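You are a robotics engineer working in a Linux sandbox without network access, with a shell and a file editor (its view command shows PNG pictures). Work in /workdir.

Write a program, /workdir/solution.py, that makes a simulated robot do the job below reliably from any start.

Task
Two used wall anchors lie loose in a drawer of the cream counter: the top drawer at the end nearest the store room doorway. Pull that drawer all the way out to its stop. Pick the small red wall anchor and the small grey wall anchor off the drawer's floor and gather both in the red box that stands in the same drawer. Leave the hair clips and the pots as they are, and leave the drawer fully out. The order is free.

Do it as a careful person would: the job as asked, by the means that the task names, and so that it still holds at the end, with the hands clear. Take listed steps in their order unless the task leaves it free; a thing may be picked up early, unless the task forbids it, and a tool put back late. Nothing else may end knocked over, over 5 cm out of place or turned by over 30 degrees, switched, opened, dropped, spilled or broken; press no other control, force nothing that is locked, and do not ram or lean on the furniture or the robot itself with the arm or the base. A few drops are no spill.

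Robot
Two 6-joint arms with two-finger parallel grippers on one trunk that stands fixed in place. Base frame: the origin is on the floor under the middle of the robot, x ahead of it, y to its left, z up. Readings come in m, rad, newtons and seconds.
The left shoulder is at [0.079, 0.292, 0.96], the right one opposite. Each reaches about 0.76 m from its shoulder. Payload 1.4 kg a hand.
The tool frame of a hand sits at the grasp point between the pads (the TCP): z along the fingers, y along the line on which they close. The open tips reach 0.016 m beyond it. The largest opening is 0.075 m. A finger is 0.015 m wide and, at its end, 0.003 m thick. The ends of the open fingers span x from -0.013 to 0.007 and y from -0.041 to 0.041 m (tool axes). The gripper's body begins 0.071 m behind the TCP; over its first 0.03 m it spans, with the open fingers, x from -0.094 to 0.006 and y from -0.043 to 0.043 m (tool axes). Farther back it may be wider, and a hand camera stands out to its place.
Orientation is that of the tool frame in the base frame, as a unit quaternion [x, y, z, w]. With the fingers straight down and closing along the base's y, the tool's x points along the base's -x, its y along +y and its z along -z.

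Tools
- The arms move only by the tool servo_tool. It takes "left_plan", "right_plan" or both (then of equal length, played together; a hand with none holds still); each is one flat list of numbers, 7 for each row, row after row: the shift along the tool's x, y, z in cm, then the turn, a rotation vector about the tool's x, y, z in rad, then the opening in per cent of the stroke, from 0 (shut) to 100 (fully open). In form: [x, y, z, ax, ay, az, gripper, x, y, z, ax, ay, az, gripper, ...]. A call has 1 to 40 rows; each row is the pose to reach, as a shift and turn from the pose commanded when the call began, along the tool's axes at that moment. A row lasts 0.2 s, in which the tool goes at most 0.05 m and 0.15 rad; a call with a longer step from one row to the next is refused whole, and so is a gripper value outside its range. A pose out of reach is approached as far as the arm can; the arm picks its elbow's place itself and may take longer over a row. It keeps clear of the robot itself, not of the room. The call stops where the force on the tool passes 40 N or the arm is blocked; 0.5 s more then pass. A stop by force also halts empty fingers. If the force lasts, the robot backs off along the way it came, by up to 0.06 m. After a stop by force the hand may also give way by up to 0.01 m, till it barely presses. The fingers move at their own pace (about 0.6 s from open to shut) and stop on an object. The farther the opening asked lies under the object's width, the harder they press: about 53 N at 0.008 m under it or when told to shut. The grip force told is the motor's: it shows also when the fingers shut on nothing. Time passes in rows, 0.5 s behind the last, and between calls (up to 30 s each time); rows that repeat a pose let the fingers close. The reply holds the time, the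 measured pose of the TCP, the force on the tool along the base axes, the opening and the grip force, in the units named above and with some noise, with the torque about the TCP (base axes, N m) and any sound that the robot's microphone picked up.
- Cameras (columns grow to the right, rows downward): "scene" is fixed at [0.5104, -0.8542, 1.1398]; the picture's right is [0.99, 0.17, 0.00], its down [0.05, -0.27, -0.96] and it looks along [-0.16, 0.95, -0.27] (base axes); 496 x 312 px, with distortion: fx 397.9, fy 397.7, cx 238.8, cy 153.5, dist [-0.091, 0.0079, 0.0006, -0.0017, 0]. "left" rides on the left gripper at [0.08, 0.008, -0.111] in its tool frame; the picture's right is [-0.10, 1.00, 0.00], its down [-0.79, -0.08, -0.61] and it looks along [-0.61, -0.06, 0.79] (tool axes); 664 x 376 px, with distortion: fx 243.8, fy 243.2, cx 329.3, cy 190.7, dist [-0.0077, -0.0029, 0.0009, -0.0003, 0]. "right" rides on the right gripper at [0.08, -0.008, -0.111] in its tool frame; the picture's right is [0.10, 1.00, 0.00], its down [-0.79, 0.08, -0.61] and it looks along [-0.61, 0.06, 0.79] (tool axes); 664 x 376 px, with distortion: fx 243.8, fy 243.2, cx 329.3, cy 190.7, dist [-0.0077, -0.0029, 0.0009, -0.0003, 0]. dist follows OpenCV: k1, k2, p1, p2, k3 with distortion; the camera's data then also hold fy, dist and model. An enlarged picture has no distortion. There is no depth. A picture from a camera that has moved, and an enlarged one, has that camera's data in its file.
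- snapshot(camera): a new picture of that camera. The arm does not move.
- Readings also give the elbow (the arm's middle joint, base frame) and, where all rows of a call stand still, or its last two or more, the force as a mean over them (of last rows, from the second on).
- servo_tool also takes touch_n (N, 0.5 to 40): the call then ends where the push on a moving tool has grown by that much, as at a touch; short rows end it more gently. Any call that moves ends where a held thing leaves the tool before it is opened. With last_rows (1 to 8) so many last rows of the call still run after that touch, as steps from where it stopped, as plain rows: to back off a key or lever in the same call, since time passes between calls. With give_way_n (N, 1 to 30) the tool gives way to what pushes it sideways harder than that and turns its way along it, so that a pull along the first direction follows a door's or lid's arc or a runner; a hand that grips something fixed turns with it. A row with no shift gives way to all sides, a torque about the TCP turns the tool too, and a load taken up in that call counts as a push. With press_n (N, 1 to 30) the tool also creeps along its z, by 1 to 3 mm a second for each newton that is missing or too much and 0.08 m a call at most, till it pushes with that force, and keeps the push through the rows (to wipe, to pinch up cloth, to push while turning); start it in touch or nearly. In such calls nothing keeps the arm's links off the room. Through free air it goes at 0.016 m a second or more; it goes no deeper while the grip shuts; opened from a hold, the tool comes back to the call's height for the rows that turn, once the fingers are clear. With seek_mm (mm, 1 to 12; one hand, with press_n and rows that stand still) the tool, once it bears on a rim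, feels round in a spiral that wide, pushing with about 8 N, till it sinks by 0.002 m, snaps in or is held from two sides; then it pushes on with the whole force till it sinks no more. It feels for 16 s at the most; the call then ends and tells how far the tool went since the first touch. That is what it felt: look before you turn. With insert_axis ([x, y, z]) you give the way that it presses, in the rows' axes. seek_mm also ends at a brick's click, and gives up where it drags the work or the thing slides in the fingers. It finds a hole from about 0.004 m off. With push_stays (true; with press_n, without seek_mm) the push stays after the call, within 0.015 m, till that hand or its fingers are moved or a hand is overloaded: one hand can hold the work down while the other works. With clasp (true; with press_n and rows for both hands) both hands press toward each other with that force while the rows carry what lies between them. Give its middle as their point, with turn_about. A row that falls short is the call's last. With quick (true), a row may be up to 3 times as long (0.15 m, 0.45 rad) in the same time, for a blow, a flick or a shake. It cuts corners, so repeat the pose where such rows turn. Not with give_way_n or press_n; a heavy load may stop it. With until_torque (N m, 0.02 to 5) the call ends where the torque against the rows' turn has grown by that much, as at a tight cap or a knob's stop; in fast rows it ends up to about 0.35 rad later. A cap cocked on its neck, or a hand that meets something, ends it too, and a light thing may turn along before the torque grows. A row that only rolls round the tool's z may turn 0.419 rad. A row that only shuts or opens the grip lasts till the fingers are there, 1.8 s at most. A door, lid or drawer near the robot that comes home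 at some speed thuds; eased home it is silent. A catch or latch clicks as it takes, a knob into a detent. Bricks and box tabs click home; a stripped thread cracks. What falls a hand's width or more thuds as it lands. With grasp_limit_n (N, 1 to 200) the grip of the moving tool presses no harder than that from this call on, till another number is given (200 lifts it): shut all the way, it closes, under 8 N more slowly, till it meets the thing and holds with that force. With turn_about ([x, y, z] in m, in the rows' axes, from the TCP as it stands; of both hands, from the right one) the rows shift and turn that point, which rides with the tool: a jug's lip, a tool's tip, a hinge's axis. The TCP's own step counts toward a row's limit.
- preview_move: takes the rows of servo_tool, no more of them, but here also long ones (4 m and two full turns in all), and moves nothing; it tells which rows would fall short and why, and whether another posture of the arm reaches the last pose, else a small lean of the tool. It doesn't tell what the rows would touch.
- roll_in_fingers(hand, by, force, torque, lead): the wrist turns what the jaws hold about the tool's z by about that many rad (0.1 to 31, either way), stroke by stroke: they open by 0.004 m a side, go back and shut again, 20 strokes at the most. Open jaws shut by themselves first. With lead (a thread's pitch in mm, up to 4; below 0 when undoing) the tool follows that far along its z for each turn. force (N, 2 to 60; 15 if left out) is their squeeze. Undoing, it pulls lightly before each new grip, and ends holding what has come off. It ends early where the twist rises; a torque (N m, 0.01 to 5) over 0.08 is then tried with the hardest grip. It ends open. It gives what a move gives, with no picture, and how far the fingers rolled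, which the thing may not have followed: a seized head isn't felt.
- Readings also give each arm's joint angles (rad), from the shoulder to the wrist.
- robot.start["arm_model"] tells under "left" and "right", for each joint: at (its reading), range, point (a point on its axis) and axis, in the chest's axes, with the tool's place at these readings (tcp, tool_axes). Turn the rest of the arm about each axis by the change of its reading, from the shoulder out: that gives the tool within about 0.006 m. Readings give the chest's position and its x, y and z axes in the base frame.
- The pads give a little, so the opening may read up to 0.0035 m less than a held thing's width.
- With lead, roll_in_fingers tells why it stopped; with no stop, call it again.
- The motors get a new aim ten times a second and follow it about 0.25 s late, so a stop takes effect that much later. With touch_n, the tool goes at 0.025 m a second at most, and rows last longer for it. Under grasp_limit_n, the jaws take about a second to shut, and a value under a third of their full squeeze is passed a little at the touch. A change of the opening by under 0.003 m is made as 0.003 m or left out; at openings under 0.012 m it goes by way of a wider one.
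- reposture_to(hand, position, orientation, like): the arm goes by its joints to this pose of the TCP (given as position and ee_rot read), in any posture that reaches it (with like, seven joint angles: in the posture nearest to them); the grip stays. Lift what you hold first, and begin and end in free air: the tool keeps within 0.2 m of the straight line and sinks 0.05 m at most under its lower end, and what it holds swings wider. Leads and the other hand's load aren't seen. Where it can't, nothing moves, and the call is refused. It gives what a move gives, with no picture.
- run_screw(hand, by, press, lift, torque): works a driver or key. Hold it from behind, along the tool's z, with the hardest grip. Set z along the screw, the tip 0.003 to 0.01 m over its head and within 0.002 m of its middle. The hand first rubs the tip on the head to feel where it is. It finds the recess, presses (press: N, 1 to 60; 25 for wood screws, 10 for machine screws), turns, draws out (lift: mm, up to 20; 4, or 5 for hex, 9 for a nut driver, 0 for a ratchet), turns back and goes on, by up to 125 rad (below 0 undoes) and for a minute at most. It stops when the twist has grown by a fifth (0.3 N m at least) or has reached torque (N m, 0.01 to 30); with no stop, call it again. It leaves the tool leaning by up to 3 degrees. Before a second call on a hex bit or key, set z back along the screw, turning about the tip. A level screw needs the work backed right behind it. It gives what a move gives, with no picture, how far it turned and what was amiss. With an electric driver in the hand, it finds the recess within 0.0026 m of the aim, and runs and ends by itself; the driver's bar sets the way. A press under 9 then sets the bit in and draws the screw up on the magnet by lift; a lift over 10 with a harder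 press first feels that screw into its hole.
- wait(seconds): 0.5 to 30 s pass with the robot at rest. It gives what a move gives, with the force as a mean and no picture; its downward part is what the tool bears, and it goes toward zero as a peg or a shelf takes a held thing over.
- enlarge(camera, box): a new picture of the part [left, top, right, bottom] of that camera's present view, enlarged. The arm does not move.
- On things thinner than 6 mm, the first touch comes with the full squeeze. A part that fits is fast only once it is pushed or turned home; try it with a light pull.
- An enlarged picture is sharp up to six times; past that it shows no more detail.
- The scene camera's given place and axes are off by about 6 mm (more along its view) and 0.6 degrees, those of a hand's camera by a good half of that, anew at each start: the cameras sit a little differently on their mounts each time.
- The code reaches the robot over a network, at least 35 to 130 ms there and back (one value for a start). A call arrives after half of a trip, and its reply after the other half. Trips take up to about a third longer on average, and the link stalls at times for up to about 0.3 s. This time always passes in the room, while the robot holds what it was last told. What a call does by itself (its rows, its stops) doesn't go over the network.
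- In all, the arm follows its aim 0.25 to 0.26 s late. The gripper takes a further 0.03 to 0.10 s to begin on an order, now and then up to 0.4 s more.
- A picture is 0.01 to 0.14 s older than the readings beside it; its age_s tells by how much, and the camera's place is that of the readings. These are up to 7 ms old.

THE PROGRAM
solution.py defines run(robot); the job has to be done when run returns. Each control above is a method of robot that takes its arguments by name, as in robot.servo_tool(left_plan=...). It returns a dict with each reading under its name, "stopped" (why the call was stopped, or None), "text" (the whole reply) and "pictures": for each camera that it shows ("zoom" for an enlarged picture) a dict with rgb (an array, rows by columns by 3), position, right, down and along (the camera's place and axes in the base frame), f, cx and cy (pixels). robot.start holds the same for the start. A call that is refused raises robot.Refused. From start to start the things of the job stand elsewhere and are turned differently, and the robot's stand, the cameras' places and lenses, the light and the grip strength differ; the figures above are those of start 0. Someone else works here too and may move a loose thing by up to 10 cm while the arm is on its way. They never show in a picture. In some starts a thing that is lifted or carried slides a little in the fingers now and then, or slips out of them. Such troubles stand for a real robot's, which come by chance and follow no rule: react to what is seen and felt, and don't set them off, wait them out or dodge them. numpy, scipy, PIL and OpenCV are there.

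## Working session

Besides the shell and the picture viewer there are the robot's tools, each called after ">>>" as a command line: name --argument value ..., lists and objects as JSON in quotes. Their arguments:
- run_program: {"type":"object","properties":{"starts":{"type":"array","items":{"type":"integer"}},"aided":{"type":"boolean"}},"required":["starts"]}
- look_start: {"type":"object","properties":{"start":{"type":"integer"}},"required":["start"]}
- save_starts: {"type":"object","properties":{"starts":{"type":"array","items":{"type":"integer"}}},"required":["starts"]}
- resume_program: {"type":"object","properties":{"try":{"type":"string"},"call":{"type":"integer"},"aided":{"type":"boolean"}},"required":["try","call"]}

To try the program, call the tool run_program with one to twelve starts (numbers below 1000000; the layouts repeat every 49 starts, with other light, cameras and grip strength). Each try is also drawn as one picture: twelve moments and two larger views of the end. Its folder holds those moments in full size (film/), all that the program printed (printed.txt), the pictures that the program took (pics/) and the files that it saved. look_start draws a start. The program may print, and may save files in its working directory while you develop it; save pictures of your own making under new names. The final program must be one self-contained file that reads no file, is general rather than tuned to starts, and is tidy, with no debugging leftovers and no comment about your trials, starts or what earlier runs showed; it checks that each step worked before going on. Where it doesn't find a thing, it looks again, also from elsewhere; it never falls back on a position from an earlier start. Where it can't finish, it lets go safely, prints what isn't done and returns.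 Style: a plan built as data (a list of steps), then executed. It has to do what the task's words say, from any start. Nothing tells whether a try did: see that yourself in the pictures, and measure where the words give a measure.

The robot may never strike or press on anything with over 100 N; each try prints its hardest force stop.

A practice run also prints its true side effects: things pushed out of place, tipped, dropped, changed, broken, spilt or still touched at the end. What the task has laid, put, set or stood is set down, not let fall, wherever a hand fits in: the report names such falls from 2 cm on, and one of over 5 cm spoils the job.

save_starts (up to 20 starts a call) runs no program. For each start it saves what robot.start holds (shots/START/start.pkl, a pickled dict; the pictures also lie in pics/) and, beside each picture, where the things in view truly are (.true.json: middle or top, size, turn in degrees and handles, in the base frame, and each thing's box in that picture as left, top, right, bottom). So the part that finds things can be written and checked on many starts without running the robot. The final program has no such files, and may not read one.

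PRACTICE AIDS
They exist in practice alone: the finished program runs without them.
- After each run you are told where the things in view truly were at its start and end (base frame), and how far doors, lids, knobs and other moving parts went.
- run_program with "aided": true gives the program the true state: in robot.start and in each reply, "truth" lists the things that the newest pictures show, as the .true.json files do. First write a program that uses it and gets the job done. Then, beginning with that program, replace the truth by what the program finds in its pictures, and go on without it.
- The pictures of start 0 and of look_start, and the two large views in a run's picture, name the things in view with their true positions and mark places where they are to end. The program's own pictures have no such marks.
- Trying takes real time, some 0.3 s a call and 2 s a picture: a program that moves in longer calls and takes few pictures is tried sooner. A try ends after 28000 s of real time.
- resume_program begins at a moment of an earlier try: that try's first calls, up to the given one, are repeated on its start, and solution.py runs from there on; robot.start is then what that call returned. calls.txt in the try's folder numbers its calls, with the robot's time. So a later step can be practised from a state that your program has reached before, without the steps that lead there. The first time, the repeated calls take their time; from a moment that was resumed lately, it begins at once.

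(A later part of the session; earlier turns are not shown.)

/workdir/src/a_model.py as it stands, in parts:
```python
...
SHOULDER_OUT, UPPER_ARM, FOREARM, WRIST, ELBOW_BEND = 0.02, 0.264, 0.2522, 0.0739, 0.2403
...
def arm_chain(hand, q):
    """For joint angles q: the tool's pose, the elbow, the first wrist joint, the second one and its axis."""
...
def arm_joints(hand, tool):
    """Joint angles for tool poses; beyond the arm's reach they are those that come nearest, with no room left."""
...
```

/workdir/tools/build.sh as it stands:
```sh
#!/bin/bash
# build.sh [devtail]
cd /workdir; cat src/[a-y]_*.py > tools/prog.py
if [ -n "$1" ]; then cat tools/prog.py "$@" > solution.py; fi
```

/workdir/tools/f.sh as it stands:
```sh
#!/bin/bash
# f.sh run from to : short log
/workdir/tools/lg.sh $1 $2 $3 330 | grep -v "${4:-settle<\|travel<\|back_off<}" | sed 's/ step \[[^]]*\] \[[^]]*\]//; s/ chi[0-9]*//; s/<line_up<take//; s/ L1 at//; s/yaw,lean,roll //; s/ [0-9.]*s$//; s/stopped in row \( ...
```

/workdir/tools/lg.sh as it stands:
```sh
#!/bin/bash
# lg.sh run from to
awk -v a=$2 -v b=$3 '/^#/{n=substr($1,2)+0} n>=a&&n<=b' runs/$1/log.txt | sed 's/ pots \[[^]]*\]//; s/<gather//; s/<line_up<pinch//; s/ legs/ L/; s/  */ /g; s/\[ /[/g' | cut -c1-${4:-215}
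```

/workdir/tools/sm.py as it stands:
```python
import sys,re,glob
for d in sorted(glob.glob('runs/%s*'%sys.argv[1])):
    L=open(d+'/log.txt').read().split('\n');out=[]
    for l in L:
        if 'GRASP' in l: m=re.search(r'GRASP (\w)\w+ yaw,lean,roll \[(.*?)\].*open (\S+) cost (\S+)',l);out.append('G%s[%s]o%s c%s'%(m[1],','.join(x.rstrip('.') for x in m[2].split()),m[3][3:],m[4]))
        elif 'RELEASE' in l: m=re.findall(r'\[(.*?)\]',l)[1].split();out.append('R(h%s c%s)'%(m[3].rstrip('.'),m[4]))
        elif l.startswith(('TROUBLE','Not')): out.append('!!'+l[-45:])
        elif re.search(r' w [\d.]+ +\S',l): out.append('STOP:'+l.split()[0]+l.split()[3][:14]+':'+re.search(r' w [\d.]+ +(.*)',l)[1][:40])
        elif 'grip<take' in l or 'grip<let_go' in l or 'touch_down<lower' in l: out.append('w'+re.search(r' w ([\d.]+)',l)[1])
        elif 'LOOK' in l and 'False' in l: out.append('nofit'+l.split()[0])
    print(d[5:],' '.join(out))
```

```bash
cd /workdir; export OMP_NUM_THREADS=1; python - <<'EOF'
import sys;sys.path.insert(0,'tools'); from ed import sub
sub('a','''def arm_joints(hand, tool):
    """Joint angles for tool poses; beyond the arm's reach they are those that come nearest, with no room left."""''','''def arm_joints(hand, tool, least_bend=0):
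    """Joint angles for tool poses; beyond the arm's reach the elbow comes out stretched, which is out of range."""''')
sub('a','''    bend = np.arccos(np.clip((far**2 + high**2 - UPPER_ARM**2 - FOREARM**2) / (2 * UPPER_ARM * FOREARM), -1, 0.98))''',
'''    stretch = (far**2 + high**2 - UPPER_ARM**2 - FOREARM**2) / (2 * UPPER_ARM * FOREARM)
    bend = np.arccos(np.clip(stretch, -1, np.cos(least_bend)))''')
sub('a','''def joint_room(q):''','''def within_reach(hand, poses):
    """The poses, drawn in where they would stretch the elbow so far that the arm no longer follows well."""
    return arm_chain(hand, arm_joints(hand, poses, least_bend=0.2))[0]


def joint_room(q):''')
sub('d','''            batch = arm_chain(hand, arm_joints(hand, np.array(poses[first:first + 40])))[0]
''','''            batch = within_reach(hand, np.array(poses[first:first + 40]))
''')
EOF
tools/build.sh tools/dev.py; timeout 550 python tools/mock.py 10 26 2>&1 | grep -v grasp & timeout 550 python tools/mock.py 30 42 wild slip 2>&1 | grep -v "grasp\|slip"; wait
```

```text
10 OK [0.6 0.1 0. ] calls 47 10s 
11 OK [0.5 0.  0. ] calls 59 22s 
12 OK [0.6 0.  0. ] calls 48 9s 
13 OK [0.6 0.1 0. ] calls 48 10s 
14 OK [0.5 0.1 0. ] calls 48 10s 
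15 OK [0.6 0.1 0. ] calls 47 10s 
16 OK [0.6 0.1 0. ] calls 50 11s 
Traceback (most recent call last):
  File "/workdir/tools/mock.py", line 78, in <module>
    try: run(R)
         ~~~^^^
  File "/workdir/tools/prog.py", line 1644, in run
    reasons[step.name] = execute(job, step)
                         ~~~~~~~^^^^^^^^^^^
  File "/workdir/tools/prog.py", line 1632, in execute
    step.action(job)
    ~~~~~~~~~~~^^^^^
  File "/workdir/tools/prog.py", line 1609, in <lambda>
    return Step(f"put the {colour} anchor in the box", lambda job: job.gather(colour),
                                                                   ~~~~~~~~~~^^^^^^^^
  File "/workdir/tools/prog.py", line 1573, in gather
    self.take(colour)
    ~~~~~~~~~^^^^^^^^
  File "/workdir/tools/prog.py", line 1486, in take
  File "/workdir/tools/prog.py", line 1475, in sweep_clear
    if self.touch_down(hand, behind, 0.008) < 0.011:
       ~~~~~~~~~~~~~~~^^^^^^^^^^^^^^^^^^^^^
  File "/workdir/tools/prog.py", line 1443, in touch_down
    self.slide(hand, shifted(self.aimed(hand), miss - press * UP), touch_n=TOUCH)
    ~~~~~~~~~~^^^^^^^^^^^^^^^^^^^^^^^^^^^^^^^^^^^^^^^^^^^^^^^^^^^^^^^^^^^^^^^^^^^
  File "/workdir/tools/prog.py", line 986, in slide
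    return self.play(hand, [self.estimate.joints(hand, line(a, b))[0] for a, b in zip(way, way[1:])], **options)
           ~~~~~~~~~^^^^^^^^^^^^^^^^^^^^^^^^^^^^^^^^^^^^^^^^^^^^^^^^^^^^^^^^^^^^^^^^^^^^^^^^^^^^^^^^^^^^^^^^^^^^
  File "/workdir/tools/prog.py", line 973, in play
    self.reply = self.robot.servo_tool(**{hand + "_plan": rows.ravel().tolist()}, **options)
                 ~~~~~~~~~~~~~~~~~~~~~^^^^^^^^^^^^^^^^^^^^^^^^^^^^^^^^^^^^^^^^^^^^^^^^^^^^^^
  File "/workdir/tools/mock.py", line 38, in servo_tool
    assert joint_room(arm_joints(h,s.cmd[h]))>-0.01 or T[0,3]<-0.3,('out of reach',T[:3,3])
           ^^^^^^^^^^^^^^^^^^^^^^^^^^^^^^^^^^^^^^^^^^^^^^^^^^^^^^^
AssertionError: ('out of reach', array([-0.1, -0.2,  0.7]))
17 FAIL [0.6 0.1 0. ] calls 37 9s [(array([ 280.2, -114.4]), 110), (array([ 325.7, -196.9]), 46)]
18 OK [0.6 0.1 0. ] calls 48 10s 
19 OK [0.6 0.1 0. ] calls 48 10s 
20 OK [0.6 0.  0. ] calls 47 12s 
21 OK [0.5 0.1 0. ] calls 49 14s 
22 OK [0.6 0.1 0. ] calls 47 12s 
23 OK [0.5 0.1 0. ] calls 48 12s 
24 OK [0.6 0.  0. ] calls 58 22s 
25 OK [0.6 0.  0. ] calls 49 14s 
TROUBLE put the grey anchor in the box - the left hand was stopped: held thing left
30 OK [0.5 0.  0. ] calls 46 14s 
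TROUBLE put the red anchor in the box - there is no room to take the anchor
TROUBLE put the red anchor in the box - there is no room to take the anchor
TROUBLE put the red anchor in the box - there is no room to take the anchor
TROUBLE put the red anchor in the box - there is no room to take the anchor
TROUBLE put the red anchor in the box - there is no room to take the anchor
TROUBLE put the grey anchor in the box - the fingers missed the anchor
TROUBLE put the red anchor in the box - there is no room to take the anchor
TROUBLE put the red anchor in the box - there is no room to take the anchor
TROUBLE put the red anchor in the box - there is no room to take the anchor
TROUBLE put the red anchor in the box - there is no room to take the anchor
TROUBLE put the red anchor in the box - there is no room to take the anchor
Not done: put the red anchor in the box (there is no room to take the anchor)
31 FAIL [0.6 0.1 0. ] calls 58 157s [(array([  91.5, -188.5]), 32), (array([365.3,  86.1]), 38)]
32 OK [0.6 0.  0. ] calls 49 14s 
TROUBLE put the red anchor in the box - there is no room to take the anchor
TROUBLE put the red anchor in the box - there is no room to take the anchor
TROUBLE put the red anchor in the box - there is no room to take the anchor
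TROUBLE put the red anchor in the box - there is no room to take the anchor
TROUBLE put the red anchor in the box - there is no room to take the anchor
TROUBLE put the red anchor in the box - there is no room to take the anchor
TROUBLE put the red anchor in the box - there is no room to take the anchor
TROUBLE put the red anchor in the box - there is no room to take the anchor
TROUBLE put the red anchor in the box - there is no room to take the anchor
TROUBLE put the red anchor in the box - there is no room to take the anchor
Not done: put the red anchor in the box (there is no room to take the anchor)
33 FAIL [0.6 0.1 0. ] calls 47 257s [(array([  94.4, -162.6]), 62), (array([ 196.3, -179.8]), 169)]
TROUBLE put the red anchor in the box - the fingers missed the anchor
TROUBLE put the grey anchor in the box - the left hand was stopped: held thing left
TROUBLE put the grey anchor in the box - the fingers missed the anchor
34 OK [0.5 0.  0. ] calls 144 96s 
```

```bash
cd /workdir; sed -i 's/joint_room(arm_joints(h,s.cmd\[h\]))>-0.01/joint_room(arm_joints(h,s.cmd[h]))>-0.07/' tools/mock.py; cat tools/dev2.py; python tools/sm.py 019 | cut -c1-330
```

```text
# ======== trouble injection (tests the recovery)
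_rng = None
_plain = _Log.__getattr__
def _getattr(s, name):
    f = _plain(s, name)
    if name != 'servo_tool': return f
    def g(**kw):
        key = 'left_plan' if 'left_plan' in kw else 'right_plan'
        rows = np.reshape(kw[key], (-1, 7)).copy()
        if '<carry_to_box' in '<' + _who() and rows[0, 6] == 0 and _left['slip'] > 0 and _rng.random() < 0.4:
            _left['slip'] -= 1
            k = _rng.integers(3, len(rows)); rows = np.r_[rows[:k], [rows[k - 1]] * 4]; rows[k - 1:, 6] = 70 if _job.grasp.pinch.width > 0.02 else 25
            f(**{key: rows.ravel().tolist()}); rep = dict(f(**{key: [0] * 7 * 6}))
            print('TROUBLE injected slip at row', k); rep['stopped'] = 'the held thing left the tool'; return rep
        return f(**kw)
    return g
_Log.__getattr__ = _getattr
_left = dict(slip=2, anchor=1, box=1)
def _shift():
    return _rng.uniform(0.02, 0.1) * heading(_rng.uniform(0, 6.28))[:2]
_ci = Job.close_in
def _close_in(j, colour):
    if _left['anchor'] and _rng.random() < 0.4:
        _left['anchor'] -= 1; a = j.contents.anchors[colour]
        for _ in range(50):
            b = a._replace(centre=a.centre + _shift())
            if wall_gap(b.centre) > 0.03 and b.centre[0] < 0.35 and j.contents.distance(spare=a)(anchor_points(b)).min() > 0.01: break
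        j.contents.anchors[colour] = b; print('TROUBLE injected anchor move', (b.centre - a.centre) * 1000)
    return _ci(j, colour)
Job.close_in = _close_in
_cb = Job.carry_to_box
def _carry(j):
    if _left['box'] and _rng.random() < 0.4:
        _left['box'] -= 1; a = j.contents.box
        for _ in range(50):
            b = a + np.r_[_shift(), 0]
            if wall_gap(box_outline(b)).min() > 0.003 and b[0] < 0.3: break
        j.contents.box = b; print('TROUBLE injected box move', (b - a)[:2] * 1000)
    return _cb(j)
Job.carry_to_box = _carry
_init = Job.__init__
def _new(j, robot):
    global _rng, _job
    _rng, _job = np.random.default_rng(int(robot.start['pictures']['left']['rgb'].sum())), j
    _init(j, robot)
Job.__init__ = _new
019_start2009 Gl[180,10,0]o28 c0.20 w15.2 w7.6 R(h2 c0.5) w7.6 w17.5 Gl[180,15,0]o28 c0.22 w14.4 w7.6 !!TROUBLE injected box move [-9.9 45.1] R(h2 c1.4) !!he box - the red box is not where it was seen w7.6 w17.5 !!TROUBLE injected anchor move [36.3 19.9] Gr[180,25,4]o28 c0.74 Gr[180,10,0]o28 c0.18 w14.8 w6.5 R(h2 c1.5) !!TROUBLE
019_start2011 Gl[180,20,0]o28 c0.35 w15.2 w7.6 R(h2 c0.9) !!TROUBLE injected slip at row 10 STOP:#43travel<carry_t:the held thing left the tool  !!and was stopped: the held thing left the tool w17.9 Gr[-10,-10,4]o28 c1.24 w14.7 w7.6 R(h9 c1.2) w7.6 w17.7
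019_start2015 !!TROUBLE injected anchor move [-41. -30.] Gl[-95,0,0]o64 c3.12 w43.7 w0.0 w63.7 !!or in the box - the fingers missed the anchor Gl[180,10,0]o28 c0.17 w16.0 w7.7 R(h2 c0.8) !!TROUBLE injected slip at row 8 STOP:#59travel<carry_t:the held thing left the tool  !!and was stopped: the held thing left the tool w17.9 Gr[
019_start2018 Gl[180,10,0]o28 c0.17 w15.1 w7.5 R(h9 c1.1) w7.5 w17.7 Gl[180,10,-4]o28 c0.34 w14.8 w7.5 R(h9 c1.8) !!TROUBLE injected slip at row 7 STOP:#65carry_to_box<g:the held thing left the tool  !!x - the anchor has slipped out of the fingers w18.0 Gr[180,5,0]o28 c0.18 w15.1 w7.5 R(h9 c1.7) !!TROUBLE injected slip at row 11
019_start2021 !!TROUBLE injected anchor move [-13.4 -71.7] Gl[10,-5,-12]o28 c1.32 Gl[180,10,12]o28 c0.95 w15.1 w6.7 R(h2 c0.5) !!TROUBLE injected slip at row 7 STOP:#52travel<carry_t:the held thing left the tool  !!and was stopped: the held thing left the tool w18.1 Gl[0,0,0]o28 c0.32 w14.3 w7.8 !!TROUBLE injected box move [ 27.
019_start2027 Gl[180,10,0]o28 c0.22 w15.2 w7.6 !!TROUBLE injected box move [-39.2   0.2] R(h9 c1.1) !!TROUBLE injected slip at row 8 STOP:#44carry_to_box<g:the held thing left the tool  !!x - the anchor has slipped out of the fingers w18.0 Gl[-10,10,0]o28 c0.40 w14.2 w7.6 R(h2 c1.) !!TROUBLE injected slip at row 6 STOP:#65carry_
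019_start2034 Gr[180,10,0]o28 c0.19 w15.0 w7.7 R(h2 c0.5) !!TROUBLE injected slip at row 11 STOP:#39carry_to_box<g:the held thing left the tool  !!x - the anchor has slipped out of the fingers w17.8 Gr[0,10,0]o28 c0.22 w14.7 w7.7 R(h2 c0.5) !!TROUBLE injected slip at row 5 STOP:#59carry_to_box<g:the held thing left the tool  !!x
019_start2040 Gl[180,10,0]o28 c0.17 w15.0 w7.6 !!TROUBLE injected box move [30.2 28.3] R(h2 c0.6) R(h2 c0.4) w7.6 w17.7 !!TROUBLE injected anchor move [-16.2  86.3] Gl[180,15,0]o28 c0.17 Gr[180,20,0]o28 c0.53 w14.3 w7.6 R(h2 c1.3) !!TROUBLE injected slip at row 6 STOP:#72carry_to_box<g:the held thing left the tool  !!x - the anc
```

```bash
cd /workdir; cp -r src src_v7; tools/build.sh tools/dev.py tools/dev2.py; python -c "import ast;ast.parse(open('solution.py').read())"
```

```text
(no output)
```

>>> run_program --starts '[3002,3006,3011,3016,3020,3024,3028,3031,3035,3041]' --aided true

```text
start 3002: the program ran to its end; ended at 387 s after 119 calls; force stops 0; side effects: none; picture: runs/025_start3002/film.png
truly, at the start (base frame, m): grooming counter far right top drawer middle [0.809, 0.05, 0.729], slid to 0.0 (shut 0.0, open 0.39); hair brush middle [0.71, 0.262, 0.895], turned -88.0 degrees
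truly, at the end (base frame, m): grooming counter far right top drawer middle [0.42, 0.05, 0.729], slid to 0.3897 (shut 0.0, open 0.39); wall anchor middle [0.444, -0.107, 0.703], turned -82.0 degrees; spent battery box middle [0.445, -0.096, 0.719], turned 104.0 degrees; wall anchor middle [0.436, -0.071, 0.703], turned 7.0 degrees; hair clip middle [0.379, 0.213, 0.699], turned -90.0 degrees; hair clip middle [0.41, 0.215, 0.699], turned -91.0 degrees
truly, parts that move: grooming counter far right top drawer slides from 0 (shut) to 390 (open) mm: 0 at the start, 0 to 390 on the way, 389.7 at the end; grooming counter far right second drawer slides from 0 (shut) to 390 (open) mm: 0 at the start, 0 to 0 on the way, 0 at the end; pink toothbrush button slides from 0 (shut) to 3 (open) mm: -0 at the start, -0 to -0 on the way, -0 at the end; blue toothbrush button slides from 0 (shut) to 3 (open) mm: -0 at the start, -0 to -0 on the way, -0 at the end
TROUBLE injected anchor move [17.7 37.1]
TROUBLE injected box move [27.4 32.7]
TROUBLE injected slip at row 9
TROUBLE put the red anchor in the box - the left hand was stopped: the held thing left the tool
TROUBLE injected slip at row 3

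start 3006: the program ran to its end; ended at 430 s after 125 calls; force stops 0; side effects: none; picture: runs/025_start3006/film.png
truly, at the start (base frame, m): grooming counter far right top drawer middle [0.809, 0.05, 0.729], slid to 0.0 (shut 0.0, open 0.39); hair brush middle [0.71, 0.262, 0.895], turned -88.0 degrees
truly, at the end (base frame, m): grooming counter far right top drawer middle [0.42, 0.05, 0.729], slid to 0.3888 (shut 0.0, open 0.39); wall anchor middle [0.35, -0.098, 0.703], turned 90.0 degrees; spent battery box middle [0.362, -0.094, 0.719], turned -178.0 degrees; wall anchor middle [0.375, -0.103, 0.703], turned -93.0 degrees
truly, parts that move: grooming counter far right top drawer slides from 0 (shut) to 390 (open) mm: 0 at the start, 0 to 390 on the way, 388.8 at the end; grooming counter far right second drawer slides from 0 (shut) to 390 (open) mm: 0 at the start, 0 to 0 on the way, 0 at the end; pink toothbrush button slides from 0 (shut) to 3 (open) mm: -0 at the start, -0 to -0 on the way, -0 at the end; blue toothbrush button slides from 0 (shut) to 3 (open) mm: -0 at the start, -0 to -0 on the way, -0 at the end
TROUBLE injected slip at row 6
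TROUBLE put the red anchor in the box - the left hand was stopped: the held thing left the tool
TROUBLE injected slip at row 7
TROUBLE put the red anchor in the box - the anchor has slipped out of the fingers
TROUBLE injected box move [-23.7  -3.8]
TROUBLE injected anchor move [13.8 53.7]

start 3011: the program ran to its end; ended at 359 s after 110 calls; force stops 0; side effects: none; picture: runs/025_start3011/film.png
truly, at the start (base frame, m): grooming counter far right top drawer middle [0.809, 0.0, 0.729], slid to 0.0 (shut 0.0, open 0.39); hair brush middle [0.71, 0.212, 0.895], turned -88.0 degrees; electric toothbrush middle [0.79, -0.1, 0.988], turned -90.0 degrees
truly, at the end (base frame, m): grooming counter far right top drawer middle [0.42, 0.0, 0.729], slid to 0.3889 (shut 0.0, open 0.39); wall anchor middle [0.367, -0.068, 0.703], turned 51.0 degrees; spent battery box middle [0.38, -0.071, 0.719], turned -133.0 degrees; wall anchor middle [0.391, -0.07, 0.703], turned -129.0 degrees; hair clip middle [0.296, 0.118, 0.699], turned -90.0 degrees
truly, parts that move: grooming counter far right top drawer slides from 0 (shut) to 390 (open) mm: 0 at the start, 0 to 390 on the way, 388.9 at the end; grooming counter far right second drawer slides from 0 (shut) to 390 (open) mm: 0 at the start, 0 to 0 on the way, 0 at the end; pink toothbrush button slides from 0 (shut) to 3 (open) mm: -0 at the start, -0 to -0 on the way, -0 at the end; blue toothbrush button slides from 0 (shut) to 3 (open) mm: -0 at the start, -0 to -0 on the way, -0 at the end
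TROUBLE injected anchor move [-78.6  -7.9]
TROUBLE injected box move [-23.6  11.4]
TROUBLE injected slip at row 6
TROUBLE put the red anchor in the box - the anchor has slipped out of the fingers
TROUBLE injected slip at row 14
TROUBLE put the red anchor in the box - the right hand was stopped: the held thing left the tool

start 3016: the program ran to its end; ended at 311 s after 102 calls; force stops 0; side effects: clip was pushed out of place; picture: runs/025_start3016/film.png
truly, at the start (base frame, m): grooming counter far right top drawer middle [0.809, 0.0, 0.729], slid to 0.0 (shut 0.0, open 0.39); hair brush middle [0.71, 0.212, 0.895], turned -88.0 degrees
truly, at the end (base frame, m): grooming counter far right top drawer middle [0.42, 0.0, 0.729], slid to 0.3892 (shut 0.0, open 0.39); wall anchor middle [0.334, -0.077, 0.703], turned 102.0 degrees; spent battery box middle [0.343, -0.089, 0.719], turned 120.0 degrees; wall anchor middle [0.359, -0.096, 0.703], turned 104.0 degrees
truly, parts that move: grooming counter far right top drawer slides from 0 (shut) to 390 (open) mm: 0 at the start, 0 to 390 on the way, 389.2 at the end; grooming counter far right second drawer slides from 0 (shut) to 390 (open) mm: 0 at the start, 0 to 0 on the way, 0 at the end; pink toothbrush button slides from 0 (shut) to 3 (open) mm: -0 at the start, -0 to -0 on the way, -0 at the end; blue toothbrush button slides from 0 (shut) to 3 (open) mm: -0 at the start, -0 to -0 on the way, -0 at the end
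TROUBLE injected box move [57.5 14.6]
TROUBLE injected slip at row 6
TROUBLE put the grey anchor in the box - the right hand was stopped: the held thing left the tool

start 3020: the program ran to its end; ended at 405 s after 127 calls; force stops 0; side effects: none; picture: runs/025_start3020/film.png
truly, at the start (base frame, m): grooming counter far right top drawer middle [0.809, 0.05, 0.729], slid to 0.0 (shut 0.0, open 0.39); hair brush middle [0.71, 0.262, 0.895], turned -88.0 degrees; electric toothbrush middle [0.79, -0.05, 0.988], turned -90.0 degrees
truly, at the end (base frame, m): grooming counter far right top drawer middle [0.42, 0.05, 0.729], slid to 0.3893 (shut 0.0, open 0.39); wall anchor middle [0.396, -0.1, 0.703], turned -17.0 degrees; spent battery box middle [0.412, -0.092, 0.719], turned 167.0 degrees; wall anchor middle [0.439, -0.104, 0.703], turned -108.0 degrees; hair clip middle [0.366, 0.213, 0.699], turned -90.0 degrees; hair clip middle [0.396, 0.215, 0.699], turned -91.0 degrees
truly, parts that move: grooming counter far right top drawer slides from 0 (shut) to 390 (open) mm: 0 at the start, 0 to 390 on the way, 389.3 at the end; grooming counter far right second drawer slides from 0 (shut) to 390 (open) mm: 0 at the start, 0 to 0 on the way, 0 at the end; pink toothbrush button slides from 0 (shut) to 3 (open) mm: -0 at the start, -0 to -0 on the way, -0 at the end
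TROUBLE injected anchor move [22.6 21.3]
TROUBLE injected box move [-14.2  65.7]
TROUBLE injected slip at row 8
TROUBLE put the red anchor in the box - the anchor has slipped out of the fingers
TROUBLE injected slip at row 9
TROUBLE put the red anchor in the box - the anchor has slipped out of the fingers

start 3024: the program ran to its end; ended at 435 s after 120 calls; force stops 0; side effects: none; picture: runs/025_start3024/film.png
truly, at the start (base frame, m): grooming counter far right top drawer middle [0.859, 0.0, 0.729], slid to 0.0 (shut 0.0, open 0.39)
truly, at the end (base frame, m): grooming counter far right top drawer middle [0.47, 0.0, 0.729], slid to 0.3897 (shut 0.0, open 0.39); spent battery box middle [0.385, -0.143, 0.719], turned 101.0 degrees; wall anchor middle [0.379, -0.163, 0.703], turned 102.0 degrees
truly, parts that move: grooming counter far right top drawer slides from 0 (shut) to 390 (open) mm: 0 at the start, 0 to 390 on the way, 389.7 at the end; grooming counter far right second drawer slides from 0 (shut) to 390 (open) mm: 0 at the start, 0 to 0 on the way, 0 at the end; pink toothbrush button slides from 0 (shut) to 3 (open) mm: -0 at the start, -0 to -0 on the way, -0 at the end; blue toothbrush button slides from 0 (shut) to 3 (open) mm: -0 at the start, -0 to -0 on the way, -0 at the end
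TROUBLE injected slip at row 9
TROUBLE put the red anchor in the box - the anchor has slipped out of the fingers
TROUBLE injected anchor move [-50.9 -25.1]
TROUBLE injected box move [31.6 64.8]
TROUBLE injected slip at row 12
TROUBLE put the red anchor in the box - the right hand was stopped: the held thing left the tool

start 3028: the program ran to its end; ended at 510 s after 138 calls; force stops 0; side effects: none; picture: runs/025_start3028/film.png
truly, at the start (base frame, m): grooming counter far right top drawer middle [0.759, 0.05, 0.729], slid to 0.0 (shut 0.0, open 0.39); hair brush middle [0.66, 0.262, 0.895], turned -88.0 degrees; electric toothbrush middle [0.74, -0.05, 0.988], turned -90.0 degrees
truly, at the end (base frame, m): grooming counter far right top drawer middle [0.37, 0.05, 0.729], slid to 0.3894 (shut 0.0, open 0.39); wall anchor middle [0.316, -0.052, 0.703], turned -84.0 degrees; spent battery box middle [0.277, -0.058, 0.719], turned -174.0 degrees; wall anchor middle [0.288, -0.052, 0.703], turned 97.0 degrees; hair clip middle [0.246, 0.149, 0.699], turned -90.0 degrees; hair clip middle [0.277, 0.151, 0.699], turned -91.0 degrees; hair clip middle [0.306, 0.151, 0.699], turned -91.0 degrees; hair clip middle [0.336, 0.15, 0.699], turned -90.0 degrees
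truly, parts that move: grooming counter far right top drawer slides from 0 (shut) to 390 (open) mm: 0 at the start, 0 to 390 on the way, 389.4 at the end; grooming counter far right second drawer slides from 0 (shut) to 390 (open) mm: 0 at the start, 0 to 0 on the way, 0 at the end; pink toothbrush button slides from 0 (shut) to 3 (open) mm: -0 at the start, -0 to -0 on the way, -0 at the end
TROUBLE injected anchor move [ 25.4 -50.4]
TROUBLE injected box move [ 96.2 -16.1]
TROUBLE injected slip at row 5
TROUBLE put the red anchor in the box - the right hand was stopped: the held thing left the tool
TROUBLE injected slip at row 4
TROUBLE put the grey anchor in the box - the anchor has slipped out of the fingers

start 3031: the program ran to its end; ended at 408 s after 126 calls; force stops 0; side effects: none; picture: runs/025_start3031/film.png
truly, at the start (base frame, m): grooming counter far right top drawer middle [0.859, 0.1, 0.729], slid to 0.0 (shut 0.0, open 0.39)
truly, at the end (base frame, m): grooming counter far right top drawer middle [0.47, 0.1, 0.729], slid to 0.3895 (shut 0.0, open 0.39); wall anchor middle [0.369, -0.029, 0.703], turned 53.0 degrees; spent battery box middle [0.384, -0.02, 0.719], turned -126.0 degrees; wall anchor middle [0.387, -0.025, 0.708], turned -34.0 degrees
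truly, parts that move: grooming counter far right top drawer slides from 0 (shut) to 390 (open) mm: 0 at the start, 0 to 390 on the way, 389.5 at the end; blue toothbrush button slides from 0 (shut) to 3 (open) mm: -0 at the start, -0 to -0 on the way, -0 at the end; grooming counter far right second drawer slides from 0 (shut) to 390 (open) mm: 0 at the start, 0 to 0 on the way, 0 at the end; pink toothbrush button slides from 0 (shut) to 3 (open) mm: -0 at the start, -0 to -0 on the way, -0 at the end
TROUBLE injected slip at row 6
TROUBLE put the red anchor in the box - the left hand was stopped: the held thing left the tool
TROUBLE injected box move [40.6  5.6]
TROUBLE injected anchor move [ 30.  -17.4]
TROUBLE injected slip at row 3
TROUBLE put the grey anchor in the box - the right hand was stopped: the held thing left the tool

start 3035: the program ran to its end; ended at 394 s after 124 calls; force stops 0; side effects: none; picture: runs/025_start3035/film.png
truly, at the start (base frame, m): grooming counter far right top drawer middle [0.809, 0.0, 0.729], slid to 0.0 (shut 0.0, open 0.39); hair brush middle [0.71, 0.212, 0.895], turned -88.0 degrees
truly, at the end (base frame, m): grooming counter far right top drawer middle [0.42, 0.0, 0.729], slid to 0.3895 (shut 0.0, open 0.39); wall anchor middle [0.339, -0.085, 0.703], turned 110.0 degrees; spent battery box middle [0.335, -0.097, 0.719], turned 98.0 degrees; wall anchor middle [0.322, -0.096, 0.703], turned 95.0 degrees
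truly, parts that move: grooming counter far right top drawer slides from 0 (shut) to 390 (open) mm: 0 at the start, 0 to 390 on the way, 389.5 at the end; grooming counter far right second drawer slides from 0 (shut) to 390 (open) mm: 0 at the start, 0 to 0 on the way, 0 at the end; pink toothbrush button slides from 0 (shut) to 3 (open) mm: -0 at the start, -0 to -0 on the way, -0 at the end; blue toothbrush button slides from 0 (shut) to 3 (open) mm: -0 at the start, -0 to -0 on the way, -0 at the end
TROUBLE injected anchor move [17.1 16.6]
TROUBLE injected slip at row 9
TROUBLE put the grey anchor in the box - the right hand was stopped: the held thing left the tool
TROUBLE injected box move [21.4 -5.8]
TROUBLE injected slip at row 4
TROUBLE put the grey anchor in the box - the right hand was stopped: the held thing left the tool

start 3041: the program ran to its end; ended at 354 s after 104 calls; force stops 0; side effects: none; picture: runs/025_start3041/film.png
truly, at the start (base frame, m): grooming counter far right top drawer middle [0.859, 0.05, 0.729], slid to 0.0 (shut 0.0, open 0.39)
truly, at the end (base frame, m): grooming counter far right top drawer middle [0.47, 0.05, 0.729], slid to 0.3888 (shut 0.0, open 0.39); wall anchor middle [0.436, -0.077, 0.703], turned -85.0 degrees; spent battery box middle [0.411, -0.089, 0.719], turned 77.0 degrees; wall anchor middle [0.4, -0.103, 0.703], turned -102.0 degrees
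truly, parts that move: grooming counter far right top drawer slides from 0 (shut) to 390 (open) mm: 0 at the start, 0 to 390 on the way, 388.8 at the end; grooming counter far right second drawer slides from 0 (shut) to 390 (open) mm: 0 at the start, 0 to 0 on the way, 0 at the end; pink toothbrush button slides from 0 (shut) to 3 (open) mm: -0 at the start, -0 to -0 on the way, -0 at the end; blue toothbrush button slides from 0 (shut) to 3 (open) mm: -0 at the start, -0 to -0 on the way, -0 at the end
TROUBLE injected slip at row 10
TROUBLE put the red anchor in the box - the anchor has slipped out of the fingers
TROUBLE injected slip at row 14
TROUBLE put the red anchor in the box - the left hand was stopped: the held thing left the tool
TROUBLE injected anchor move [-70.1  31.6]
```

```bash
cd /workdir; cat runs/025_start3016/printed.txt | head; tools/f.sh 025_start3016 24 110 "park<\|zzz" | cut -c1-210
```

```text
TROUBLE injected box move [57.5 14.6]
TROUBLE injected slip at row 6
TROUBLE put the grey anchor in the box - the right hand was stopped: the held thing left the tool
#24 t74 l draw_to_stop [-50. 60.6 817.5] lag [14.3 0.6 -3.5] 2.7d F [5.1 -1.5 -1.7] w 0.0 
#25 t77 l draw_to_stop [-54. 60.1 817.8] lag [25.3 0.1 -3.2] 5.1d F [8.1 0.3 -2.6] w 0.0 
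#26 t79 l draw_to_stop [-53.2 59.7 818. ] lag [41.2 -0.3 -3. ] 8.2d F [12. 0.9 -2.6] w 0.0 
#27 t84 l back_off<draw_to_stop L2 at [86.3 60.8 891.8] lag [-3.5 1.1 -6.2] 1.1d F [-1.1 1.3 -3.1] w 0.0 
#28 LOOK l True 305/333 out 389.1 box(134 -87 y122) red(283 -26 y158 n1) grey(298 -193 y125 n1) TRUE out 390.0 w(284 -27 700 y158) s(137 -89 719 y120) w(296 -191 700 y122)
#29 t93 l travel<survey [237.5 58.9 921.7] lag [-2.5 -1.1 1.7] 0.6d F [-5.6 3.7 -0.8] w 0.0 
#30 LOOK l True 235/275 out 388.3 box(134 -87 y122) red(283 -26 y157 n2) grey(297 -192 y123 n2) TRUE out 390.0 w(284 -27 700 y158) w(296 -191 700 y122)
 GRASP left [180. 15. 0.] off [5.] open 0.028 cost 0.43 z 713.3
#31 t100 l travel<close_in [288.5 -25.8 849.5] lag [3.9 0.9 6.2] 1.0d F [-2.9 3.5 -0.3] w 28.0 
#32 LOOK l True 204/210 out 388.6 box(134 -87 y122) red(286 -27 y157 n3) grey(299 -192 y122 n3) TRUE out 390.0 w(284 -27 700 y158) s(137 -89 719 y120) w(296 -191 700 y122)
#33 t106 l travel<close_in [290. -26.2 777.9] lag [2.8 1.1 6.7] 0.9d F [-0.4 0.3 0.3] w 28.0 
#34 LOOK l True 123/149 out 388.4 box(134 -87 y122) red(283 -25 y158 n4) grey(296 -191 y122 n4) TRUE out 390.0 w(284 -27 700 y158) s(137 -89 719 y120) w(296 -191 700 y122)
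#35 t110 l settle<close_in [286.9 -24.4 772.1] lag [2.4 1. 0.8] 0.6d F [3.4 -2.3 1.1] w 28.0 
#36 t113 l settle<close_in [286.5 -24.8 735.5] lag [2. 0.6 7.3] 0.6d F [-6. 3.9 1.4] w 28.0 
#37 t115 l settle<close_in [286.3 -26.1 729.9] lag [3.6 -0.2 7.8] 0.7d F [-1.8 2.5 1.7] w 28.0 
#38 LOOK l True 91/103 out 388.4 box(134 -87 y122) red(284 -26 y158 n5) grey(298 -193 y122 n5) TRUE out 390.0 w(284 -27 700 y158) s(137 -89 719 y120) w(296 -191 700 y122)
#39 t119 l touch_down<take [286.4 -26.8 714.9] lag [4.5 -0.5 14.4] 0.9d F [-0.4 0.8 3.8] w 28.2 
#40 t121 l grip<take [287.2 -26.6 714.8] lag [5.3 -0.3 14.4] 0.9d F [-1. 2.8 4.4] w 15.0 
#41 t123 l grip<take [288. -26.6 714.8] lag [6. -0.3 14.3] 1.1d F [0.8 0.3 3.9] w 7.7 
TROUBLE injected box move [57.5 14.6]
 RELEASE [12. 0.] [-60. 20. 0. 2. 0.5] z 721.0
#42 t127 l carry_to_box [284.9 -24.2 773.1] lag [-0.6 2.4 -8.1] 0.7d F [2.5 -1.1 -1.2] w 7.7 
#43 t130 l travel<carry_to_box [186.9 -62. 776.6] lag [0.7 2.3 -6.4] 1.3d F [3.9 -4.3 -1.4] w 7.7 
#44 LOOK l True 104/153 out 388.5 box(139 -84 y120) grey(298 -193 y122 n5) TRUE out 390.0 w(185 -59 761 y123) s(137 -89 719 y120)
 RELEASE [12. 0.] [-75. 20. 0. 2. 0.4] z 721.0
#45 t137 l travel<carry_to_box [134.7 -75.7 777.3] lag [1.3 1.1 -5.6] 1.0d F [3.1 -2.5 -0.7] w 7.7 
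#46 LOOK l True 118/169 out 388.4 box(137 -86 y119) grey(299 -191 y124 n6) TRUE out 390.0 w(133 -74 762 y106) s(137 -89 719 y120) w(296 -191 700 y122)
#47 t142 l settle<lower [134.2 -77.7 775.3] lag [2.5 0.6 0.3] 0.4d F [1.2 -2.4 0.5] w 7.7 
#48 t144 l settle<lower [135.1 -80.3 744.5] lag [3.4 -2. 7.6] 0.8d F [1.6 -0.2 1.8] w 7.7 
#49 t146 l settle<lower [133.5 -79.1 737.8] lag [4.6 -2.5 7.2] 0.8d F [0.3 0.6 1.7] w 7.7 
#50 t148 l touch_down<lower [131.4 -77.3 718.8] lag [4.2 -1.5 6.1] 0.7d F [-0.8 2.7 2.8] w 7.7 
#51 t150 l grip<let_go [131.2 -77.4 718.8] lag [4. -1.6 6.1] 0.7d F [-1.2 0.6 1.2] w 17.6 
#52 t153 l back_off<let_go [128.6 -73.6 779.6] lag [-2.6 3.8 -9.4] 1.3d F [0.8 0.8 -1.6] w 17.6 
#53 LOOK l True 122/171 out 388.3 box(137 -87 y119) grey(299 -191 y123 n7) TRUE out 390.0 w(130 -76 703 y105) s(137 -89 719 y120) w(296 -191 700 y122)
 GRASP right [0. -15. 0.] off [5.] open 0.028 cost 1.06 z 712.5
#55 t173 r travel<close_in [292.3 -186.2 844.6] lag [-2.2 -1.8 2.1] 0.6d F [-5.6 -2.9 -0.2] w 28.2 
#56 LOOK r True 166/191 out 388.0 box(137 -87 y119) grey(293 -191 y124 n8) TRUE out 390.0 w(130 -76 703 y105) s(137 -89 719 y120) w(296 -191 700 y122)
#57 t179 r travel<close_in L2 at [288.7 -181.1 775.8] lag [0.7 3.1 5.3] 0.9d F [-1.6 -0.1 1.8] w 28.2 
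#58 LOOK r True 125/132 out 388.0 box(137 -87 y119) grey(291 -190 y122 n9) TRUE out 390.0 w(130 -76 703 y105) s(137 -89 719 y120) w(296 -191 700 y122)
 GRASP right [0. -15. 0.] off [0.] open 0.028 cost 0.63 z 712.5
#59 t185 r settle<close_in [288.6 -185.4 773.6] lag [-0.9 1.7 3.1] 0.8d F [-3. -0.1 1.2] w 28.2 
#62 LOOK r True 88/128 out 388.0 box(137 -87 y119) grey(291 -190 y122 n9) TRUE out 390.0 w(130 -76 703 y105) s(137 -89 719 y120) w(296 -191 700 y122)
#63 t192 r settle<close_in [288.3 -185.2 772.6] lag [-1.2 1.9 2.1] 0.8d F [-4.2 -1.6 1.5] w 28.2 
#64 t195 r settle<close_in [289.1 -184.9 731.4] lag [-0.4 2.2 3.9] 0.7d F [-3.7 -1.4 1.6] w 28.2 
#65 t197 r settle<close_in [289.5 -186.8 729.1] lag [-0.3 2.2 5. ] 0.6d F [-2.5 -0.9 1.7] w 28.2 
#66 LOOK r True 103/121 out 388.0 box(137 -87 y119) grey(291 -190 y122 n9) TRUE out 390.0 w(130 -76 703 y105) s(137 -89 719 y120) w(296 -191 700 y122)
#67 t201 r touch_down<take [291.9 -188.1 714.2] lag [2.1 1.2 11.7] 0.5d F [-5.2 -1.9 4.9] w 28.2 
#68 t203 r grip<take [292.9 -188.1 714.3] lag [3.1 1.2 11.8] 0.6d F [-2.5 -1.2 4. ] w 14.2 
#69 t205 r grip<take [294.4 -187.6 714.2] lag [4.6 1.8 11.7] 1.0d F [-1.4 0.6 4.6] w 7.7 
 RELEASE [-12. -9.] [90. 0. -10. 9. 2.4] z 729.4
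#70 t211 r carry_to_box [286. -190.3 772.2] lag [-3.4 -3.1 -8.2] 0.9d F [1.3 0.9 -1.2] w 7.7 
TROUBLE injected slip at row 6
#72 t217 r travel<carry_to_box [239.7 -147.5 784.9] lag [-2.3 -2. -1.8] 0.8d F [2.1 1.5 -0.8] w 0.0 the held thing left the tool 
TROUBLE the right hand was stopped: the held thing left the tool
#73 t218 r grip<let_go<recover [239.7 -147.5 784.9] lag [-2.3 -2. -1.8] 0.8d F [2.5 1.5 -1.7] w 17.9 
#74 t220 r back_off<let_go<recover [236.5 -149.1 785.4] lag [-3.2 -1.6 -3.6] 0.5d F [-1.2 -0.8 -0.5] w 17.9 
#75 t228 r travel<survey<search<recover [167.2 -119.5 913.7] lag [-2.8 0.5 -6.3] 0.6d F [-0.3 0.3 -2.7] w 0.0 
#76 LOOK r True 249/263 out 390.1 box(137 -91 y120) grey(237 -158 y83 n1) TRUE out 389.5 w(130 -76 703 y105) s(137 -89 719 y120) w(237 -159 700 y84)
#77 t236 r travel<survey [236.3 -179.2 922.5] lag [-3.7 0.8 2.5] 0.6d F [-6.1 -0.9 -1.5] w 0.0 
#78 LOOK r True 233/247 out 390.4 box(137 -91 y120) grey(236 -158 y83 n2) TRUE out 389.5 w(130 -76 703 y105) s(137 -89 719 y120) w(237 -159 700 y84)
 GRASP right [0. 0. 0.] off [0.] open 0.028 cost 0.25 z 712.0
#79 t242 r travel<close_in [237.1 -157.3 847.5] lag [0.7 1.2 5.5] 1.3d F [-0.6 0. 0.8] w 28.0 
#80 LOOK r True 266/312 out 390.1 box(135 -90 y121) grey(236 -159 y83 n3) TRUE out 389.5 w(130 -76 703 y105) s(137 -89 719 y120) w(237 -159 700 y84)
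#81 t247 r travel<close_in [236.5 -157.7 776.6] lag [0.7 1.8 6.6] 1.2d F [0.5 -0.1 1.6] w 28.0 
#82 LOOK r True 178/205 out 390.2 box(137 -92 y121) grey(236 -159 y83 n3) TRUE out 389.5 w(130 -76 703 y105) s(137 -89 719 y120) w(237 -159 700 y84)
#83 t252 r settle<close_in [235.8 -158.2 773.7] lag [-0.1 1.3 3.7] 1.0d F [-0.8 -0.7 1.2] w 28.0 
#84 t254 r settle<close_in [236.6 -157.3 732.1] lag [0.7 2.2 5.1] 1.1d F [0.1 0.4 0.4] w 28.0 
#85 t256 r settle<close_in [236.8 -158.2 728.8] lag [1.5 3.1 6.1] 1.2d F [0.5 0.2 1.2] w 28.0 
#86 LOOK r True 148/157 out 390.2 box(136 -92 y121) grey(236 -159 y83 n3) TRUE out 389.5 w(130 -76 703 y105) s(137 -89 719 y120) w(237 -159 700 y84)
#87 t260 r touch_down<take [235.6 -159.4 712.2] lag [1.2 3.2 11.3] 1.1d F [-0.8 1.6 5.2] w 28.0 
#88 t262 r grip<take [235.1 -159.6 712.1] lag [0.7 3. 11.2] 0.9d F [-3. -1.4 5.2] w 13.9 
#89 t265 r grip<take [235.7 -160.2 712.2] lag [1.3 2.4 11.3] 0.9d F [-1.4 -0.3 5.1] w 7.7 
 RELEASE [-12. -9.] [105. 10. -10. 2. 1.8] z 719.8
#90 t269 r carry_to_box [230.4 -160.9 771. ] lag [-5.5 -1.5 -9. ] 0.9d F [-0.4 0.1 -2.6] w 7.7 
#91 t272 r travel<carry_to_box [147.3 -101.8 777.4] lag [-1.3 -0.6 -4.4] 1.1d F [3.3 2. -1.2] w 7.7 
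#92 LOOK r True 127/136 out 390.7 box(138 -92 y120) TRUE out 389.2 w(130 -76 703 y105) s(137 -89 719 y120) w(151 -100 764 y105)
#93 t276 r settle<lower [150.6 -100.9 774. ] lag [-0.5 0.3 0.2] 0.6d F [1.7 0.9 0.4] w 7.7 
#94 t279 r settle<lower [152.3 -98.7 739.8] lag [1.3 2.5 4.1] 0.6d F [-0.3 -0.2 2.8] w 7.7 
#95 t281 r touch_down<lower [150.9 -101. 720.1] lag [1.1 2.7 5.5] 0.7d F [0.6 -0.4 2. ] w 7.7 
#96 t283 r grip<let_go [151.2 -101.3 720. ] lag [1.4 2.4 5.4] 0.6d F [0.8 1.5 2.2] w 17.6 
#97 t286 r back_off<let_go [147.2 -102.8 783.9] lag [-3.9 -1.6 -5.1] 0.7d F [-0.1 0. -2.9] w 17.6 
#98 LOOK r True 133/168 out 390.8 box(138 -93 y119) TRUE out 389.2 w(128 -77 703 y102) s(137 -89 719 y120) w(153 -96 703 y104)
#100 t303 l travel<survey<look_over [168.3 121.7 921.9] lag [-1.7 1.7 1.9] 0.3d F [-3.4 3.1 -0.2] w 0.0 
#101 LOOK l True 272/286 out 390.2 box(135 -87 y118) TRUE out 389.2 w(128 -77 703 y102) s(137 -89 719 y120) w(153 -96 703 y104)
```

```bash
cd /workdir; export OMP_NUM_THREADS=1; cat tools/endpic.py; python tools/endpic.py 025_start3016 025_start3024 025_start3028 025_start3031
```

```text
# endpic.py run... : the last two pictures of each run
import sys,glob,cv2,numpy as np
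rows=[]
for r in sys.argv[1:]:
    P=sorted(p for p in glob.glob('runs/%s/pics/*.png'%r) if 'scene' not in p)[-2:]
    ims=[cv2.imread(p) for p in P]
    cv2.putText(ims[0],r,(5,20),0,.6,(0,255,255),2);rows.append(np.hstack(ims))
cv2.imwrite('view/a.png',np.vstack(rows))
```

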